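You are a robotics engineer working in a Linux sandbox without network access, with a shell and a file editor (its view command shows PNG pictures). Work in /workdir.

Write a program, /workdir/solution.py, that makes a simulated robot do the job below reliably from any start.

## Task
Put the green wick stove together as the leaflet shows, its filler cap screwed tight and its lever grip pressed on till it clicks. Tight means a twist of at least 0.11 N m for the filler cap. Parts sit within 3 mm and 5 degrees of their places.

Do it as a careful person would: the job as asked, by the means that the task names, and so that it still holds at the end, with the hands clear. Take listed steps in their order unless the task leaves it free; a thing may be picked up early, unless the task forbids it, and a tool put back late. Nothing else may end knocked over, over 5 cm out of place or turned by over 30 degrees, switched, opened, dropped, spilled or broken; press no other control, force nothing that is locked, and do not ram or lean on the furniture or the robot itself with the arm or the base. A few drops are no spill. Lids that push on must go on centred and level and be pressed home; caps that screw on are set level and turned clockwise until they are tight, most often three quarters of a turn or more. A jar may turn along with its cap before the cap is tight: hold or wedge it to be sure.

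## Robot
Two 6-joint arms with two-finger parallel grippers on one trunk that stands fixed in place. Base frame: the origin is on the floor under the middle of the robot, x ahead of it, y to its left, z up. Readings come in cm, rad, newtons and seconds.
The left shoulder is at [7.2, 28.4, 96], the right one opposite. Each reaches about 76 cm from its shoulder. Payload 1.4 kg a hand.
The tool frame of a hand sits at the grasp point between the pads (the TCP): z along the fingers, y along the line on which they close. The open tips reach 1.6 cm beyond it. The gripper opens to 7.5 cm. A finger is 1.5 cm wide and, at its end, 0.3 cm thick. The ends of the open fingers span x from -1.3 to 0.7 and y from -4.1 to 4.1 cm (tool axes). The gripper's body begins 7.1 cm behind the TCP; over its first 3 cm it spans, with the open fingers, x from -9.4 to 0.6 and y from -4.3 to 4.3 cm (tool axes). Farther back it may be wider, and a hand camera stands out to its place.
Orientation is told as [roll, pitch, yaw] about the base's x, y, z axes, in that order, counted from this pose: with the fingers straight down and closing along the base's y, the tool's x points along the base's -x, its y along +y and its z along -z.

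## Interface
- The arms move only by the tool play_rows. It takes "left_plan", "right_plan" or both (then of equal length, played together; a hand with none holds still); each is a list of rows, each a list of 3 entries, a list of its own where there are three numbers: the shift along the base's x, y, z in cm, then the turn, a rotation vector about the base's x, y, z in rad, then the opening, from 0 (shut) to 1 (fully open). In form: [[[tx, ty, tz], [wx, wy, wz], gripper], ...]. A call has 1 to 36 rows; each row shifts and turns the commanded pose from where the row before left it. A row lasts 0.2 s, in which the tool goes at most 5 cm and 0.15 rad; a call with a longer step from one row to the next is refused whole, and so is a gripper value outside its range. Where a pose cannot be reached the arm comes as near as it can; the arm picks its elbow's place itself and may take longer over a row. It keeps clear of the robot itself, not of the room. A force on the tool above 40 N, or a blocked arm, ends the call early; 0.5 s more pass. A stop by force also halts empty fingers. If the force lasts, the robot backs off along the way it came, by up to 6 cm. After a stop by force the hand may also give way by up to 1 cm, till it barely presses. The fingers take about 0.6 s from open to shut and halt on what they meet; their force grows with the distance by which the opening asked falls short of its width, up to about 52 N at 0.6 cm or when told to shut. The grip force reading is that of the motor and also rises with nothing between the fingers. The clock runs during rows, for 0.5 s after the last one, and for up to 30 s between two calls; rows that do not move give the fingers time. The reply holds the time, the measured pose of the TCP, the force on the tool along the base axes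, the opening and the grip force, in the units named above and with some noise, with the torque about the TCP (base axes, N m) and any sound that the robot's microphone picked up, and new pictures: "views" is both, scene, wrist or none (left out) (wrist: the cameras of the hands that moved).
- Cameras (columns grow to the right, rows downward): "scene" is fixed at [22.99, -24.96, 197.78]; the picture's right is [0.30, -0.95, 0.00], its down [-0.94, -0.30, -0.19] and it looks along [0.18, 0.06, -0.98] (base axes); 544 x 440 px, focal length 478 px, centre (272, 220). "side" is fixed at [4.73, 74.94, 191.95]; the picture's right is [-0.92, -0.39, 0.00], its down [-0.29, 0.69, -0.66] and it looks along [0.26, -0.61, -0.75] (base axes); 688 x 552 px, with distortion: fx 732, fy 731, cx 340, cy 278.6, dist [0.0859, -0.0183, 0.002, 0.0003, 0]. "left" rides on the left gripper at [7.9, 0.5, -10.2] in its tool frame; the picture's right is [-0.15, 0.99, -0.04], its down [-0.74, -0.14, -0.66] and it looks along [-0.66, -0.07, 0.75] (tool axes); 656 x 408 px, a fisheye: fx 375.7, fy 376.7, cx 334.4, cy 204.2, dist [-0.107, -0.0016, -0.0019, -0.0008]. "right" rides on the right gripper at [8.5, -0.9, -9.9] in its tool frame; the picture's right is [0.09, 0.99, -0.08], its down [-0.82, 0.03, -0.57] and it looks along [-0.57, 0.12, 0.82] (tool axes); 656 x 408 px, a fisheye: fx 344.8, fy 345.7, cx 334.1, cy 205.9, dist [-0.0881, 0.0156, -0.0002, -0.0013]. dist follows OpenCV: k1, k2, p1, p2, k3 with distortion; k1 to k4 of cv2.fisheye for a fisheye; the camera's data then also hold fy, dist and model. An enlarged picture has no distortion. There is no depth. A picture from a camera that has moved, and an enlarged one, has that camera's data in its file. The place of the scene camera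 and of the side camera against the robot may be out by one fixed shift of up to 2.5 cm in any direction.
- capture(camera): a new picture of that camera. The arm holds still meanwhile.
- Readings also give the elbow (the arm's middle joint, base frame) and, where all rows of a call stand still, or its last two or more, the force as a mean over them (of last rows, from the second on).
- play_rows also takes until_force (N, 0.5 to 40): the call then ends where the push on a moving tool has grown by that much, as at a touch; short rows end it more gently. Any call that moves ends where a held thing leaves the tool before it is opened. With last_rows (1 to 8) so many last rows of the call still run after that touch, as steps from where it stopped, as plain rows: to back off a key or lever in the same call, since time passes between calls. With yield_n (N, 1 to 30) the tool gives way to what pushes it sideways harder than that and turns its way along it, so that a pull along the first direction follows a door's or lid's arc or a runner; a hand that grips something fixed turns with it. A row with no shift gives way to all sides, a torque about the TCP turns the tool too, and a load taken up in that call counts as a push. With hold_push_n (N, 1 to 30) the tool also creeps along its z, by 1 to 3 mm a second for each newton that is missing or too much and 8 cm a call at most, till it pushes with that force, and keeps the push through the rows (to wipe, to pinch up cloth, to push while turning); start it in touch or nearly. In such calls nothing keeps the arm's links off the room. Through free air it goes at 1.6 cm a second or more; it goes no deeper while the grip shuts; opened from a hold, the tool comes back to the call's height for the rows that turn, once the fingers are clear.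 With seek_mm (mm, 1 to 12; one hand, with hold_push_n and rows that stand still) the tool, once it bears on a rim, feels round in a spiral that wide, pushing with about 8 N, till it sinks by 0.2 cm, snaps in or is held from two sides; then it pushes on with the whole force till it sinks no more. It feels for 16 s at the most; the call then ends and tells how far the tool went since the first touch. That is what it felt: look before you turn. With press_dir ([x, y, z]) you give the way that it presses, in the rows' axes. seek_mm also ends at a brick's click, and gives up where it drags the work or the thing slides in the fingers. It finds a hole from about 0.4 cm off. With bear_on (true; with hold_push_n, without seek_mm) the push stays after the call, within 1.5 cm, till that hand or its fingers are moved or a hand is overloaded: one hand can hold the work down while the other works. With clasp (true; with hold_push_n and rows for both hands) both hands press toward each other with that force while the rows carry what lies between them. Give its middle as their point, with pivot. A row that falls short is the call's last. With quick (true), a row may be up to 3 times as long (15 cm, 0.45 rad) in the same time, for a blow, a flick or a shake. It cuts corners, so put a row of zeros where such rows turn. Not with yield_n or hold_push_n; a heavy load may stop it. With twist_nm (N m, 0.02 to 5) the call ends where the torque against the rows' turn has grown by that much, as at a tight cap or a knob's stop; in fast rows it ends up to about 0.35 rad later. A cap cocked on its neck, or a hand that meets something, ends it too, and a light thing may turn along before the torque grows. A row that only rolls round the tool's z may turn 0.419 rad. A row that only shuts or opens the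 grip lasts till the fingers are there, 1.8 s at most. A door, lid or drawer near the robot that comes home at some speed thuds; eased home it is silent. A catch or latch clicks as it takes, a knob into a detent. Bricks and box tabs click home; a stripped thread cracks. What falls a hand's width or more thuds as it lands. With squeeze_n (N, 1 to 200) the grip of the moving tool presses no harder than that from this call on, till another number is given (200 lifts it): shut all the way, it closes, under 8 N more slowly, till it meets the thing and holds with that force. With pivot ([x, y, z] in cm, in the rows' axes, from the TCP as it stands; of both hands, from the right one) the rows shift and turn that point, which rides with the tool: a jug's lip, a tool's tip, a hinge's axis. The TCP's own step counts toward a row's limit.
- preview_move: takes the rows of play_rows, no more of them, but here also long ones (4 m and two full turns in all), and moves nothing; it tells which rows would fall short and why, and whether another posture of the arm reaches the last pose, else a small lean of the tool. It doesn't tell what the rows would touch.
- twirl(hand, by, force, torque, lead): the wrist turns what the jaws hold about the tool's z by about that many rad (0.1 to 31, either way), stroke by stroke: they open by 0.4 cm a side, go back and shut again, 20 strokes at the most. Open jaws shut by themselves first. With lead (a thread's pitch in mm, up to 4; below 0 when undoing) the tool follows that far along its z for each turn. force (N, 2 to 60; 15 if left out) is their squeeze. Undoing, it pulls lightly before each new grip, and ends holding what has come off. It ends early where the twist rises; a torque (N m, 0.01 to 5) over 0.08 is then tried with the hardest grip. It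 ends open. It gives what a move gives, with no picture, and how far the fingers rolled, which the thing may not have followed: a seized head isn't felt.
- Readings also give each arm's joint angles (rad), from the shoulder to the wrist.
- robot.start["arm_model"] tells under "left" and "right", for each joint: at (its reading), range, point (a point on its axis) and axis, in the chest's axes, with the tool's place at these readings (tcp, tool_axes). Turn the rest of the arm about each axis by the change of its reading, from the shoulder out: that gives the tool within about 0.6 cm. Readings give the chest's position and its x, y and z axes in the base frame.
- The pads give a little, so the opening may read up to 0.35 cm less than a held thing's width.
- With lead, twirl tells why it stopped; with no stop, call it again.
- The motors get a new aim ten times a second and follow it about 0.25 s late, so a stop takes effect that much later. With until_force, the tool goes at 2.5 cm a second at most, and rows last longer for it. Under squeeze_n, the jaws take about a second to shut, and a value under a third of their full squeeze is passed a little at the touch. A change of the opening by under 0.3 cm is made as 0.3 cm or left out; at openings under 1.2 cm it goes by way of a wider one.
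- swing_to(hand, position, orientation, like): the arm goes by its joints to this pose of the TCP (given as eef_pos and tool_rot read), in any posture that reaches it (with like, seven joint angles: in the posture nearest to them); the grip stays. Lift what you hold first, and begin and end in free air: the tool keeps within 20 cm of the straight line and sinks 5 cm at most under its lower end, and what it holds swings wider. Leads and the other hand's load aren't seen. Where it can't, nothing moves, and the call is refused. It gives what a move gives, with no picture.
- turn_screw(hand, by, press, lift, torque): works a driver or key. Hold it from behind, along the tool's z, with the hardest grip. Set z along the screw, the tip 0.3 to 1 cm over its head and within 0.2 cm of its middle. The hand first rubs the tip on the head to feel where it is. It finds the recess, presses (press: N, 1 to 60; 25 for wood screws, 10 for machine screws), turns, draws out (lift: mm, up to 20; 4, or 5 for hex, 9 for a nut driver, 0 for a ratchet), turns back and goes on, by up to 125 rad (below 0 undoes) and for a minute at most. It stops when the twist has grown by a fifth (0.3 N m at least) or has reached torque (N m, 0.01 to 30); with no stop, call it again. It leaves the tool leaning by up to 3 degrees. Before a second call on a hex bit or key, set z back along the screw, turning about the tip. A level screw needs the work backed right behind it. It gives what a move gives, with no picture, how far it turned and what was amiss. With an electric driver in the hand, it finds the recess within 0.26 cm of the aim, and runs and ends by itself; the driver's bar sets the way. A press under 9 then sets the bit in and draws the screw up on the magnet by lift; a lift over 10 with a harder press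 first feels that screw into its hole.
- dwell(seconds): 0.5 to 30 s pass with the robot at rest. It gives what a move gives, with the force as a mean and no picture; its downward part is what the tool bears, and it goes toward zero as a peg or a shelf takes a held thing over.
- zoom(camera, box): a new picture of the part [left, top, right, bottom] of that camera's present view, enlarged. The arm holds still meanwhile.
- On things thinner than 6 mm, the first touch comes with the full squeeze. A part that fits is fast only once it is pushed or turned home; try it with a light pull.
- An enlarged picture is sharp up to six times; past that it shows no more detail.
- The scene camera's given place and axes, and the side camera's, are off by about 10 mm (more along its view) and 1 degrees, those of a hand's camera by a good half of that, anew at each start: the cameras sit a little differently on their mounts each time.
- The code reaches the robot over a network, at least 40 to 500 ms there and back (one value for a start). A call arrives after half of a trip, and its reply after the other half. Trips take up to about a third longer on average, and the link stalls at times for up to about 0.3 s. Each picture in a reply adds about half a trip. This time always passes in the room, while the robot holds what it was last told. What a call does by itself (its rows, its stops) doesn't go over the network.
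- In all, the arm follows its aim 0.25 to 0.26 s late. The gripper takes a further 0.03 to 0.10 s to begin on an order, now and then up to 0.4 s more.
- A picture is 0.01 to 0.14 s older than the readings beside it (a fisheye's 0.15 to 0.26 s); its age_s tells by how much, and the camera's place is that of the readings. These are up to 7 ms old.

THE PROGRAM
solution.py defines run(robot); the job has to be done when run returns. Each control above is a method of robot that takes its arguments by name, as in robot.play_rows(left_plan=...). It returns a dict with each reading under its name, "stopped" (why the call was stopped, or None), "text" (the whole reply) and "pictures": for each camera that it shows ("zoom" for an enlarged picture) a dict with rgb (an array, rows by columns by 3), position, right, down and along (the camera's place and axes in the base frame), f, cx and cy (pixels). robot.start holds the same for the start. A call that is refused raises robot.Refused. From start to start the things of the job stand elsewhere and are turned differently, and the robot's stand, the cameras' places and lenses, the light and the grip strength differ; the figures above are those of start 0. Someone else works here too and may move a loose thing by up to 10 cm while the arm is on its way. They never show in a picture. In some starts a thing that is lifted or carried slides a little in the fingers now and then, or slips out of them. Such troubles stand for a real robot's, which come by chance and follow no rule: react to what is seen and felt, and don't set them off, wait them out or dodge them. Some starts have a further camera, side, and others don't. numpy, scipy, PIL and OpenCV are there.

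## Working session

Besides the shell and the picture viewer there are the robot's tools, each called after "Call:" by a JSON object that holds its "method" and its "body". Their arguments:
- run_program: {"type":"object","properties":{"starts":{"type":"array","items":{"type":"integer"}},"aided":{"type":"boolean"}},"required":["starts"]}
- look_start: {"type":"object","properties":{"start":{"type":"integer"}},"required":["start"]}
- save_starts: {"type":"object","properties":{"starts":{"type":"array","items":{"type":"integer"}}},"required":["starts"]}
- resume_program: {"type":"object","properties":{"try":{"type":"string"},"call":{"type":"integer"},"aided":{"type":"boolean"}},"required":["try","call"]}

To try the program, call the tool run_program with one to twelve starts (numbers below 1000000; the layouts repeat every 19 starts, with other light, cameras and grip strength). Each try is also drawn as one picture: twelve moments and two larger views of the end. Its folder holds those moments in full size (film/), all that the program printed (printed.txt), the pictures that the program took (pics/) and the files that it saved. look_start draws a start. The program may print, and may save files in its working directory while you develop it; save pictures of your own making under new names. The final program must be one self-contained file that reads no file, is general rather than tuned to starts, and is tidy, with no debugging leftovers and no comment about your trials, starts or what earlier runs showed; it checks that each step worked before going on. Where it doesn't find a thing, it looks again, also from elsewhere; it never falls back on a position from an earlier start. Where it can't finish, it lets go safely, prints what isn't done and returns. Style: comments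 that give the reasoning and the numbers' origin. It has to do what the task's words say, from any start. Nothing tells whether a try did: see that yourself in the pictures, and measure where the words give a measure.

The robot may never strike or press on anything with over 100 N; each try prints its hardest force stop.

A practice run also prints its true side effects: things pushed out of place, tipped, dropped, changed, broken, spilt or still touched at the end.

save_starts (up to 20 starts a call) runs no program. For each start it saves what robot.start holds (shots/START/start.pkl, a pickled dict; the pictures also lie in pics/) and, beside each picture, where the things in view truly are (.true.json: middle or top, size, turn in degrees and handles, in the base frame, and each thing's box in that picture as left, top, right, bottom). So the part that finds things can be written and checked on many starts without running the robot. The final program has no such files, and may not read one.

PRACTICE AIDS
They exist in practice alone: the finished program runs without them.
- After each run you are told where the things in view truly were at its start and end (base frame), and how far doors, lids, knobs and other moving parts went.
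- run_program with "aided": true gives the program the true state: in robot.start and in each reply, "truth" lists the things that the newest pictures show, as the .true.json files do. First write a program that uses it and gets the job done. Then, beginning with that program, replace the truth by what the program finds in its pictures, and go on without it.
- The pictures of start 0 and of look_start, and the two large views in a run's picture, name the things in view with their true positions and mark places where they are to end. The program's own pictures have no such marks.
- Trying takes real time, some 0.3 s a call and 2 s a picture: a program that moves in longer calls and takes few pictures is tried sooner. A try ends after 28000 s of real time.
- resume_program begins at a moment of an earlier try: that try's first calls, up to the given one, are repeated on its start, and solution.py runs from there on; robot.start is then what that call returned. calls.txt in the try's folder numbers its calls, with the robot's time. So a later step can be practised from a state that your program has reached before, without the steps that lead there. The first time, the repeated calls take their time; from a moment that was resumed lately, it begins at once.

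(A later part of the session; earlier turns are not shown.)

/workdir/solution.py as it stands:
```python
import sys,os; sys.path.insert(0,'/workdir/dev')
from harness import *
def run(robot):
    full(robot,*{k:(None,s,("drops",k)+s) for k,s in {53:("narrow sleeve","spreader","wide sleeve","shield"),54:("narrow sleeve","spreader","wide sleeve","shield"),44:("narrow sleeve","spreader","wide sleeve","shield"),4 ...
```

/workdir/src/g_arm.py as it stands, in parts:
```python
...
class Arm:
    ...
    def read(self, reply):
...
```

```bash
cd /workdir && cat src/j_route.py && sed -n 1,130p src/l_plan.py
```

```text
from i_hunt import *

# ---------------------------------------------------------------------------
# Moving an arm through free air
# ---------------------------------------------------------------------------

LEEWAY = 0.08  # rad kept from joint limits: the command lies up to that far from the reading
BERTH = 2.5  # cm kept from all things on the way, about thrice the arm's lag across its path
SHYNESS = 3.6  # cm between the arms at which the robot, going by its readings, may halt them


def load_balls(arm):
    """The hand and what it holds."""
    balls = hand_balls(round(arm.gap, 1))
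    if arm.held:
        skin = apply(inv(arm.T), arm.held.at(arm.held.shape.skin(2.0)))
        balls = np.r_[balls, np.insert(skin, 3, 0.0, 1)]
    return balls


def bulk(arm, q):
    """What the other arm has to keep out of while this one is at readings q."""
    centres, radii = arm.balls(q, hand_balls(round(arm.gap, 1)))
    return Balls(centres, radii + SHYNESS)


def obstacles(world, arm):
    """All things, the other arm, and a wide berth round where a missing thing was last."""
    other = world.other(arm)
    astray = [Balls(np.array([[*part.middle[:2], world.level]]), np.array([part.radius + 6]))
              for part in world.missing if part.known]
    return [*world.things(arm.held), *astray, bulk(other, other.q)]


def rooms(world, arm, q, enough, things, balls):
    """The free space of the arm at readings q: to the table, to itself and to each thing."""
    centres, radii = arm.balls(q, balls)
    return np.stack([np.minimum(np.min(centres[..., 2] - radii, -1) - world.level, enough),
                     clearance([arm.shoulder], centres[..., -len(balls):, :], balls[:, 3], enough),
                     *(clearance([thing], centres, radii, enough) for thing in things)], -1)


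def room(world, arm, q, enough, things=None):
    return rooms(world, arm, q, enough, things or obstacles(world, arm), load_balls(arm)).min(-1)


def route(world, arm, goal, berth):
    """Readings to go through: the shortest way along a random road map, checked lazily."""
    things, balls, random = obstacles(world, arm), load_balls(arm), world.random
    ends = np.array([arm.q, goal])
    tight = rooms(world, arm, ends, berth, things, balls)

    def roomy(q):
        """Near the ends, and straight above them, the way may pass a thing as closely as they."""
        tips = (apply(arm.as_read(angles), (0, 0, 4)) * [1, 1, 0.15] for angles in (q, ends))
        need = np.min(tight - 0.25 + 0.12 * cdist(*tips)[..., None], 1)
        return np.all(rooms(world, arm, q, berth, things, balls) >= np.minimum(need, berth), 1)

    along = np.clip(random.uniform(-0.3, 1.3, (300, 1)), 0, 1)
    aside = random.normal([0, 0, 7, 0, 0, 0], [7, 7, 6, 0.1, 0.1, 0.25], (300, 6))
    tools = nudge(arm.as_read(arm.q + along * (goal - arm.q)),
                  aside * random.uniform(0.2, 1.8, (300, 1)))
    above = shifted(arm.as_read(ends)[:, None], np.arange(3, 28, 3)[:, None] * UP)
    nodes = arm.linkage.inverse(inv(arm.linkage.foot) @ np.r_[above.reshape(-1, 4, 4), tools])
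    nodes = np.clip(nodes, *(arm.linkage.limits + [1.5 * LEEWAY, -1.5 * LEEWAY]).T)
    nodes = np.r_[ends, nodes[roomy(nodes)]]
    marks = apply(arm.as_read(nodes), [(0, 0, 4), (10, 0, -12), (-9, 0, -8)]).reshape(-1, 9)
    lengths = cdist(marks, marks) / np.sqrt(3) + 2  # each corner costs 2 cm

    @functools.lru_cache(None)
    def clear(a, b):
        way = np.linspace(nodes[a], nodes[b], int(lengths[a, b] / 0.7) + 3)
        return roomy(way[3::6]).all() and roomy(way).all()

    for _ in range(900):
        before = dijkstra(lengths, indices=1, return_predecessors=True)[1]
        if before[0] < 0:
            break
        way = [0]
        while way[-1] != 1:
            way.append(before[way[-1]])
        blocked = next((leg for leg in zip(way, way[1:]) if not clear(*leg)), None)
        if blocked is None:
            return nodes[way[1:]]
        lengths[blocked] = lengths[blocked[::-1]] = np.inf
        lengths[list(blocked)] += 1  # where one way is blocked, the next ones tend to be
    if berth > 1.5:
        return route(world, arm, goal, berth / 2)
    raise Trouble(f"the {arm.side} arm has no free way")


def travel(world, arm, T, berth=BERTH):
    arm.follow(route(world, arm, arm.joints(T), berth), 3.0 if arm.held else 4.0)
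    arm.droop = arm.lead


def tour(world, arm, poses, berth):
    """Halt at each of these poses, but for those that the arm doesn't get to."""
    for T in poses:
        with contextlib.suppress(Trouble):
            travel(world, arm, T, berth)
            yield T


def back_off(world, arm):
    """Straight up, until the hand and what it holds are clear of everything."""
    poses = shifted(arm.T, np.arange(14)[:, None] * UP)
    poses = poses[np.minimum.accumulate(arm.leeway(poses)) >= min(arm.leeway(arm.T), 0.02) - 0.01]
    arm.slide(poses[room(world, arm, arm.joints(poses), 1.5).argmax()])


def aimed(arm, place, target):
    """Tool poses at these places whose camera looks at the target, between the fingers."""
    mount, yaw, tilt = arm.camera.local, bearing(target - place), 0.0
    for _ in range(6):
        camera = pose(place, hand_axes(yaw, tilt + 0 * yaw)) @ mount
        tilt = tilt + 1.2 * (np.arcsin(unit(target - camera[..., :3, 3])[..., 2])
                             - np.arcsin(camera[..., 2, 2]))
    return pose(place, hand_axes(yaw, tilt))


def park(world, arm):
    """Out to the side and a little back, where the arm hides nothing of the table."""
    angle = arm.outward * 1.85
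    T = arm.linkage.foot @ pose(polar(26, angle, 7), hand_axes(angle, 0.35))
    if norm(between(arm.T, T)[:3]) > 5:
        next(tour(world, arm, [T] * 3, BERTH), None)


def viewpoints(world, arm, target, berth, things=None):
    """Tool poses that have the target well in view, with the free space round each."""
    random, foot, count = world.random, arm.linkage.foot[:3, 3], 2500
    places = foot * [1, 1, 0] + polar(random.uniform(18, 58, count),
                                      bearing(target - foot) + random.uniform(-1.2, 1.2, count),
                                      world.level + random.uniform(15, 36, count))
    turns = random.normal(0, [0, 0, 0, 0.2, 0.2, 0.35], (count, 6))
    poses = nudge(aimed(arm, places, target), turns)
    poses = np.r_[[arm.T], poses[places[:, 0] > 10]]  # what is behind the robot isn't known
    x, y, z = apply(inv(poses @ arm.camera.local), target).T
    poses = poses[(np.abs(x) < 0.6 * z) & (np.abs(y / z + 0.15) < 0.25) & (z > 24)]
    poses = poses[arm.leeway(poses) > 0.15][:400]
    free = room(world, arm, arm.joints(poses), berth + 3, things)
    return poses[free > berth], free[free > berth]


def varied(arm, poses, count):
    """So many of the poses, as different from each other as can be, from the outside in."""
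    q, chosen = arm.joints(poses) * [2, 2, 1, 1, 1, 0.7], []
    for _ in range(min(count, len(poses))):
        chosen.append(cdist(q, np.r_[[q.mean(0)], q[chosen]]).min(1).argmax())
    return poses[sorted(chosen, key=lambda index: -arm.outward * q[index, 0])]


def watch(world, arm, target, busy, load=(0, 0, 0, 0)):
    """Keep out of the way of the other arm, which is to take a load (a ball on its tool) through
    the poses `busy`. Have the camera on the target from its side, as its own sees no depth."""
    worker = world.other(arm)
    stops = worker.joints(np.array(busy))
    way = np.concatenate([np.linspace(a, b, 5) for a, b in zip(stops, np.roll(stops, 1, 0))])
    centres, radii = worker.balls(way, np.array([(0, 0, -9, 10.0), (0, 0, 1, 5.0), load]))
    swept = Balls(centres.reshape(-1, 3), np.tile(radii + SHYNESS, len(way)))
    things = obstacles(world, arm) + [swept]
    poses, free = viewpoints(world, arm, target, 3.5, things)
    if not len(poses):
        return park(world, arm)
    rays = (poses @ arm.camera.local)[:, :3, 3] - target
    hand = Thing("hand", hand_shape(2.0), busy[-1])
    in_sight = cast(world.things(worker.held) + [hand], target, rays)[0] > 1
    merit = (in_sight + np.minimum(np.abs(unit(rays) @ busy[-1][:3, 1]), 0.7) + 0.05 * free
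             - 0.004 * norm(rays) + 0.2 * (norm(between(arm.T, poses)) < 1e-6))
    if norm(between(arm.T, poses[merit.argmax()])) > 1e-6:
        travel(world, arm, poses[merit.argmax()])
from k_survey import *

# ---------------------------------------------------------------------------
# Choosing the arm and the grasp
# ---------------------------------------------------------------------------

PINCH = np.array([0, 0, 0.8])  # on the tool: half way from its centre point to the fingertips
# For a hand heading along the part's x: where it may pinch, the width there, and the free space
# that each open finger gets. The hand may come from any heading, so sleeves are taken by their
# wall and rings by their band at the side, where the fingers lie along it.
PINCHES = {
    "grip": ([(0, 0, 1.7), (0, 0, 1.4)], (2.1, 2.8), 0.65),
    "cap": ([(0, 0, 1.45)], 3.2, 0.85),
    "wick": ([(0, 0, 10.1)], 0.9, 0.65),
    "narrow sleeve": ([(0, 0, 6.0)], 5.7, 0.9),
    "spreader": ([(0, 0, 2.3)], 1.4, 0.8),
    "wide sleeve": ([(0, -4.78, 7.8), (0, 4.78, 7.8)], 0.3, 0.63),
    "shield": ([(0, -6.0, 9.25), (0, 6.0, 9.25)], 0.3, 0.53),
    "post": ([(0, 0, 12.9), (0, 0, 13.7)], 1.18, 0.65),
    "ring": ([(0, -8.65, 1.9), (0, 8.65, 1.9)], 4.64, 0.9),
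    "stand": ([(0, -7.5, 1.15), (0, 7.5, 1.15), (-9.3, 0, 1.95)], (1.1, 1.1, 0.56), 0.7),
}
SPARE_ON_SEAT = {"shield": 0.18, "cap": 0.35}  # the wide sleeve and the burner plate are close by
YAWS, TILTS = np.arange(48) * 7.5 * DEG, np.arange(-24, 24) * 7.5 * DEG
AS_HELD = (-1, 0, 0)  # where `grasps` lists the one that a part is in
GOOD = 0.5  # a quality above which no detour is worth looking for


@functools.lru_cache(None)
def pinch_poses(name, scale):
    """Tool poses in a part's frame, by pinch, tilt and heading; at which of them the hand comes
    down clear of the rest of the part, even if a heading off; and the width of each pinch."""
    points, width, spare = PINCHES[name]
    ahead = pose(scale * np.array(points)[:, None, None], hand_axes(0.0, TILTS[:, None]))
    usable = np.ones((len(points), len(TILTS), len(YAWS)), bool)
    if name == "grip":  # its second pinch is from end to end, which there are but two ways of
        ahead[1, :2, 0, :3, :3] = about(0, np.array([-90, 90]) * DEG) @ FINGERS_DOWN
        usable[1, 2:] = False
    if name == "stand":  # its third one is at a fin, high enough for a little more tilt and reach
        ahead[2, :, 0, :3, :3] = hand_axes(0.0, TILTS + 3.5 * DEG)
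    tools = upright((0, 0, 0), YAWS) @ ahead @ pose(-PINCH)
    balls, part = hand_balls(np.max(width) + 2 * spare), Thing(name, SHAPES[name], np.eye(4), scale)
    away = -np.sign(tools[..., 2:3, 2:3]) * UP
    for rise in (0,) if name in ROLLERS else (0, 0.7, 1.4, 2.1):
        clear = clearance([part], apply(tools, balls[:, :3]) + rise * away, balls[:, 3], 0.3) > 0.1
        usable &= clear & np.roll(clear, 1, -1) & np.roll(clear, -1, -1)
    if name == "stand":  # that goes along the fins only
        usable[2] = np.outer(np.cos(TILTS) > 0.3, np.abs(wrap(YAWS - 45 * DEG, 90 * DEG)) < DEG)
    return tools, usable, scale * np.broadcast_to(width, len(points))


def grasps(part):
    """Those, and for a part in a hand one more pinch: the true one."""
    tools, usable, widths = pinch_poses(part.name, round(part.scale * 200) / 200)
    if isinstance(part.frame.parent, Arm):
        tools = np.r_[tools, 0 * tools[:1] + upright((0, 0, 0), YAWS) @ inv(part.frame.local)]
        widths = [*widths, part.frame.parent.width]
        usable = np.r_[usable, np.zeros_like(usable[:1])]
        usable[AS_HELD[:2]] = True
    return tools, usable, widths


def quality(world, arm, part, tools, rise, gap, taken):
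    """How well each of these tool poses serves to grasp a part, with a straight way `rise` cm up
    from it: about 1 with ample joint leeway and room round the hand, 0 if it can't be done.
    A grasp that is taken already has known errors, so it needs less margin."""
    balls, result = hand_balls(gap), np.zeros(len(tools))
    if gap < 3.1:  # farther back, jaws that shut on something thin might catch a rod as well
        balls = np.r_[balls, hand_balls(0)]
    centres, radii = balls[:, :3], balls[:, 3]
    leeway = np.minimum(arm.leeway(tools), arm.leeway(shifted(tools, rise * UP))) + 0.04 * taken
    heights = tools[:, 2, :3] @ centres.T + tools[:, 2, 3:] - radii - world.level
    # A pinch may be up to 0.6 cm shallower, so as to keep the tips off the table.
    body, tips = heights[:, centres[:, 2] < -3].min(1), heights.min(1) + 0.6
    keep = (leeway > LEEWAY) & (body > 0.8 - 0.4 * taken) & (tips > 0)
    if not keep.any():
        return result
    tools = tools[keep]
    rising = apply(tools, centres) + np.multiply.outer([0, 2, 4.5], UP)[:, None, None]
    read = apply(arm.as_read(arm.joints(tools)), centres)  # by this the robot keeps off itself
    free = np.minimum(clearance(world.things(part), rising, radii, 1.0).min(0) + 0.25 * taken,
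                      clearance([TRUNK, arm.shoulder], read, radii, 1.0) + 0.3)
    scores = np.clip([leeway[keep] / 0.3, free / 0.5, body[keep] / 2], 0, 2)
    # Among those that serve, an upright hand with level jaws is the best.
    awkward = 0.1 * np.arccos(np.clip(-tools[:, 2, 2], -1, 1)) + np.abs(tools[:, 2, 1]).clip(0, 0.2)
    result[keep] = ((free > 0.05) * np.minimum(scores.min(0), tips[keep] / 0.6).clip(0, 1)
                    * (0.8 + 0.05 * scores.sum(0) - awkward))
    return result


class Place:
    """A pose of a part on a base frame, and how well each arm grasps it there, or `drop` cm over
    it. `depth` is how far the part has to rise to be free."""

    def __init__(self, world, part, base, local, drop=0.0, share=1.0):
        self.part, self.base, self.local, self.drop = part, base, local, drop
        self.is_seat = base is world.tank.frame
        self.is_fast = self.is_seat and part.name in FASTENED
        self.depth = part.scale * (SEAT_DEPTH[part.name] if self.is_seat else
                                   HOLE_DEPTH if world.owner(base) else 0.5)
        points, _, spare = PINCHES[part.name]
        spare = SPARE_ON_SEAT.get(part.name, spare) if self.is_seat else spare
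        self.grasps, usable, widths = grasps(part)
        self.gaps = [round(min(width + 2 * spare, FULL_GAP), 1) for width in widths]
        self.free = self.each = np.zeros((2, *usable.shape))
        for side, pinch in np.ndindex(2, len(widths)):
            tools, taken = shifted(self.T, drop * UP) @ self.grasps[pinch], pinch == len(points)
            use = usable[pinch] & (np.abs(tools[..., 2, 1]) < 0.35 + 0.3 * taken)
            self.each[side, pinch][use] = (1 - 0.04 * pinch) * quality(
                world, world.arms[side], part, tools[use], self.depth - drop + 2.5,
                self.gaps[pinch], taken)
        if part.name == "post" and base in [rack.frame for rack in world.named("long rack")]:
            self.each[:, 1:] = 0  # while a tight post is drawn, it creeps 1 cm out of the fingers
        if part.name == "stand":
            self.each[:, 2] *= 0.3  # a fin is nearer, but the stand's weight twists it in the jaws
        if self.is_fast and part.name == "cap":  # the longer the clockwise stroke, the better
            ahead = [np.roll(self.free, steps, -1) for steps in range(12)]
            self.each = np.minimum.accumulate(ahead).mean(0)
        # Grasps that the part's symmetry makes the same count as the best of them.
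        repeats = SYMMETRY.get(part.name, len(YAWS))
        self.serves = share * self.each.reshape(*self.each.shape[:-1], repeats, -1).max(-2)
        if base in world.arms:
            self.serves[:] = 0
            self.serves[(world.arms.index(base), *AS_HELD)] = 1

    @property
    def T(self):
        return self.base.T @ self.local

    def heading(self, index):
```

```bash
cd /workdir && cat tools/sum.sh tools/ev.sh; grep -h "set_gap\|take_hold\|gap" runs/042_start46/log.txt | head -30; ls runs/042_start46 | head -30
```

```text
#!/bin/bash
# usage: tools/sum.sh runs/028_*   : troubles and results
for d in "$@"; do echo "## $d $(grep -E ' END ' $d/log.txt | cut -d' ' -f3-)"; grep -E "TROUBLE|CRASH|TEXT" $d/log.txt | sed 's/carry2:[0-9]* //; s/[a-z_]*2:[0-9]* //g' | uniq -f1 | cut -c1-250; grep RESULT $d/log.txt | sed 's/ sleeve//' | awk '{printf "%s%s ", substr($3,1,2), $4} END {print ""}'; done
#!/bin/bash
# usage: tools/ev.sh run from to [pattern]
awk -v a=$2 -v b=$3 '$1>=a && $1<=b' runs/$1/log.txt | grep -E "${4:-=====|TROUBLE|RESULT|SPOT|EXAM|VOTE|hold|BLOCK|TEXT}" | sed 's/@.*gaps/gaps/; s/  */ /g; s/\[ /[/g; s/ cpu.*//' | cut -c1-150
93 TROUBLE the tank isn't where it was @ carry2:77 carry:24 pick:147 come_down:125 lose:102 gaps [7.5, 3.9]
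136 TROUBLE dropped on purpose @ carry2:77 carry:25 run:392 approach:298 travel2:47 gaps [7.5, 0.0]
182   check 0.58 h 4.18 gap 1.92
187   check 0.02 h 2.01 gap 1.90
233 TROUBLE dropped on purpose @ carry2:77 carry:25 run:392 approach:298 travel2:47 gaps [3.31, 0.0]
284   check 0.10 h 3.37 gap 2.94
291   check 0.04 h 1.66 gap 2.94
526 TROUBLE dropped on purpose @ carry2:77 carry:25 run:361 approach:298 travel2:47 gaps [3.31, 0.0]
580   check 0.01 h 11.33 gap 0.72
585   check 0.00 h 8.98 gap 0.72
601   check 0.00 h 0.18 gap 0.72
638   check 0.01 h 11.51 gap 0.72
643   check 0.00 h 9.01 gap 0.72
663   check 0.00 h 0.27 gap 0.72
700   check 0.01 h 11.37 gap 0.72
705   check 0.02 h 9.24 gap 0.72
718   check 0.01 h 0.07 gap 0.72
756   check 0.02 h 11.35 gap 0.72
761   check 0.02 h 9.43 gap 0.72
774   check 0.00 h 0.33 gap 0.72
810   check 0.02 h 11.34 gap 0.72
815   check 0.00 h 9.28 gap 0.72
826   check 0.00 h 0.35 gap 0.72
864   check 0.01 h 11.24 gap 0.72
869   check 0.00 h 9.40 gap 0.72
881   check 0.00 h 0.38 gap 0.70
918   check 0.01 h 11.26 gap 0.72
923   check 0.01 h 9.45 gap 0.72
942   check 0.00 h 0.18 gap 0.72
975 TROUBLE it can't be seen how the wick sits in the hand @ carry2:77 carry:25 run:361 approach:299 check2:93 check:284 gaps [3.31, 0.93]
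calls.txt
ck_1095.pkl
ck_1311.pkl
ck_1423.pkl
ck_143.pkl
ck_1721.pkl
ck_1946.pkl
ck_211.pkl
ck_2144.pkl
ck_241.pkl
ck_497.pkl
ck_533.pkl
ck_607.pkl
ck_669.pkl
ck_724.pkl
ck_780.pkl
ck_83.pkl
ck_832.pkl
ck_887.pkl
ck_948.pkl
ck_980.pkl
ck_99.pkl
ck_survey.pkl
ck_t1090.pkl
ck_t1306.pkl
ck_t136.pkl
ck_t1417.pkl
ck_t1716.pkl
ck_t1941.pkl
ck_t2138.pkl
```

```bash
cd /workdir && cat tools/build.py && cd dev && (time timeout 550 python mock.py ../runs/034_start84 ../runs/034_start75 2>&1 | tail -12)
```

```text
"""Concatenate src/*.py into one file."""
import glob,re,sys
head=open('/workdir/src/HEAD.txt').read()
parts=[re.sub(r'^from [a-z]_\w+ import \*\n+','',open(f).read()).strip('\n') for f in sorted(glob.glob('/workdir/src/[a-z]_*.py'))]
out=sys.argv[1] if len(sys.argv)>1 else '/workdir/solution.py'
open(out,'w').write(head+'\n\n\n'.join(parts)+'\n')
The grip has clicked at 3 N.
The cap is tight at 0.40 N m.
84 23s 2116rows gri:r>/0.45 shi:r/0.58 sta:r/0.39
The grip has clicked at 3 N.
The cap is tight at 0.40 N m.
75 18s 2110rows shi:r/0.59 sta:r/0.51
real	0m42.245s
user	0m59.395s
sys	0m2.134s
```

```bash
cd /workdir && python tools/build.py && wc solution.py && awk 'length>100{print FILENAME": "FNR": "length}' solution.py; python - <<'E'
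import ast,re,collections
s=open('/workdir/solution.py').read()
t=ast.parse(s)
names=collections.Counter(re.findall(r'[A-Za-z_]\w*',s))
for n in ast.walk(t):
    if isinstance(n,(ast.FunctionDef,ast.ClassDef)) and names[n.name]<2: print('unused def',n.name)
for n in t.body:
    if isinstance(n,ast.Assign):
        for x in ast.walk(n.targets[0]):
            if isinstance(x,ast.Name) and names[x.id]<2: print('unused',x.id)
    if isinstance(n,(ast.Import,ast.ImportFrom)):
        for a in n.names:
            if names[(a.asname or a.name)]<2: print('unused import',a.name)
top=collections.Counter(n.name for n in t.body if isinstance(n,(ast.FunctionDef,ast.ClassDef)))
print([k for k,v in top.items() if v>1])
E
python -m pyflakes solution.py 2>&1 | head; grep -n -i -E "open\(|start [0-9]|trial|debug|earlier run" solution.py | head
```

```text
  2733  16768 132027 solution.py
unused def __len__
[]
python3.13: No module named pyflakes
539:        """The mean strength of so many of the edges, for each of many trial poses."""
564:            trials = np.r_[best, np.repeat(best, 100, 0) + random.normal(0, size, (1200, STEP))]
565:            scores = outline.scores(nudge(thing.T, (trials @ root.T)[:, :6]), 120)
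566:            best = trials[np.argsort(0.001 * norm(trials) ** 2 - scores)[:12]]
```

```bash
cd /workdir && cp solution.py old/built/sol_043.py && df -h /workdir | tail -1
```

```text
/dev/vda        252G   27G   55G  33% /
```

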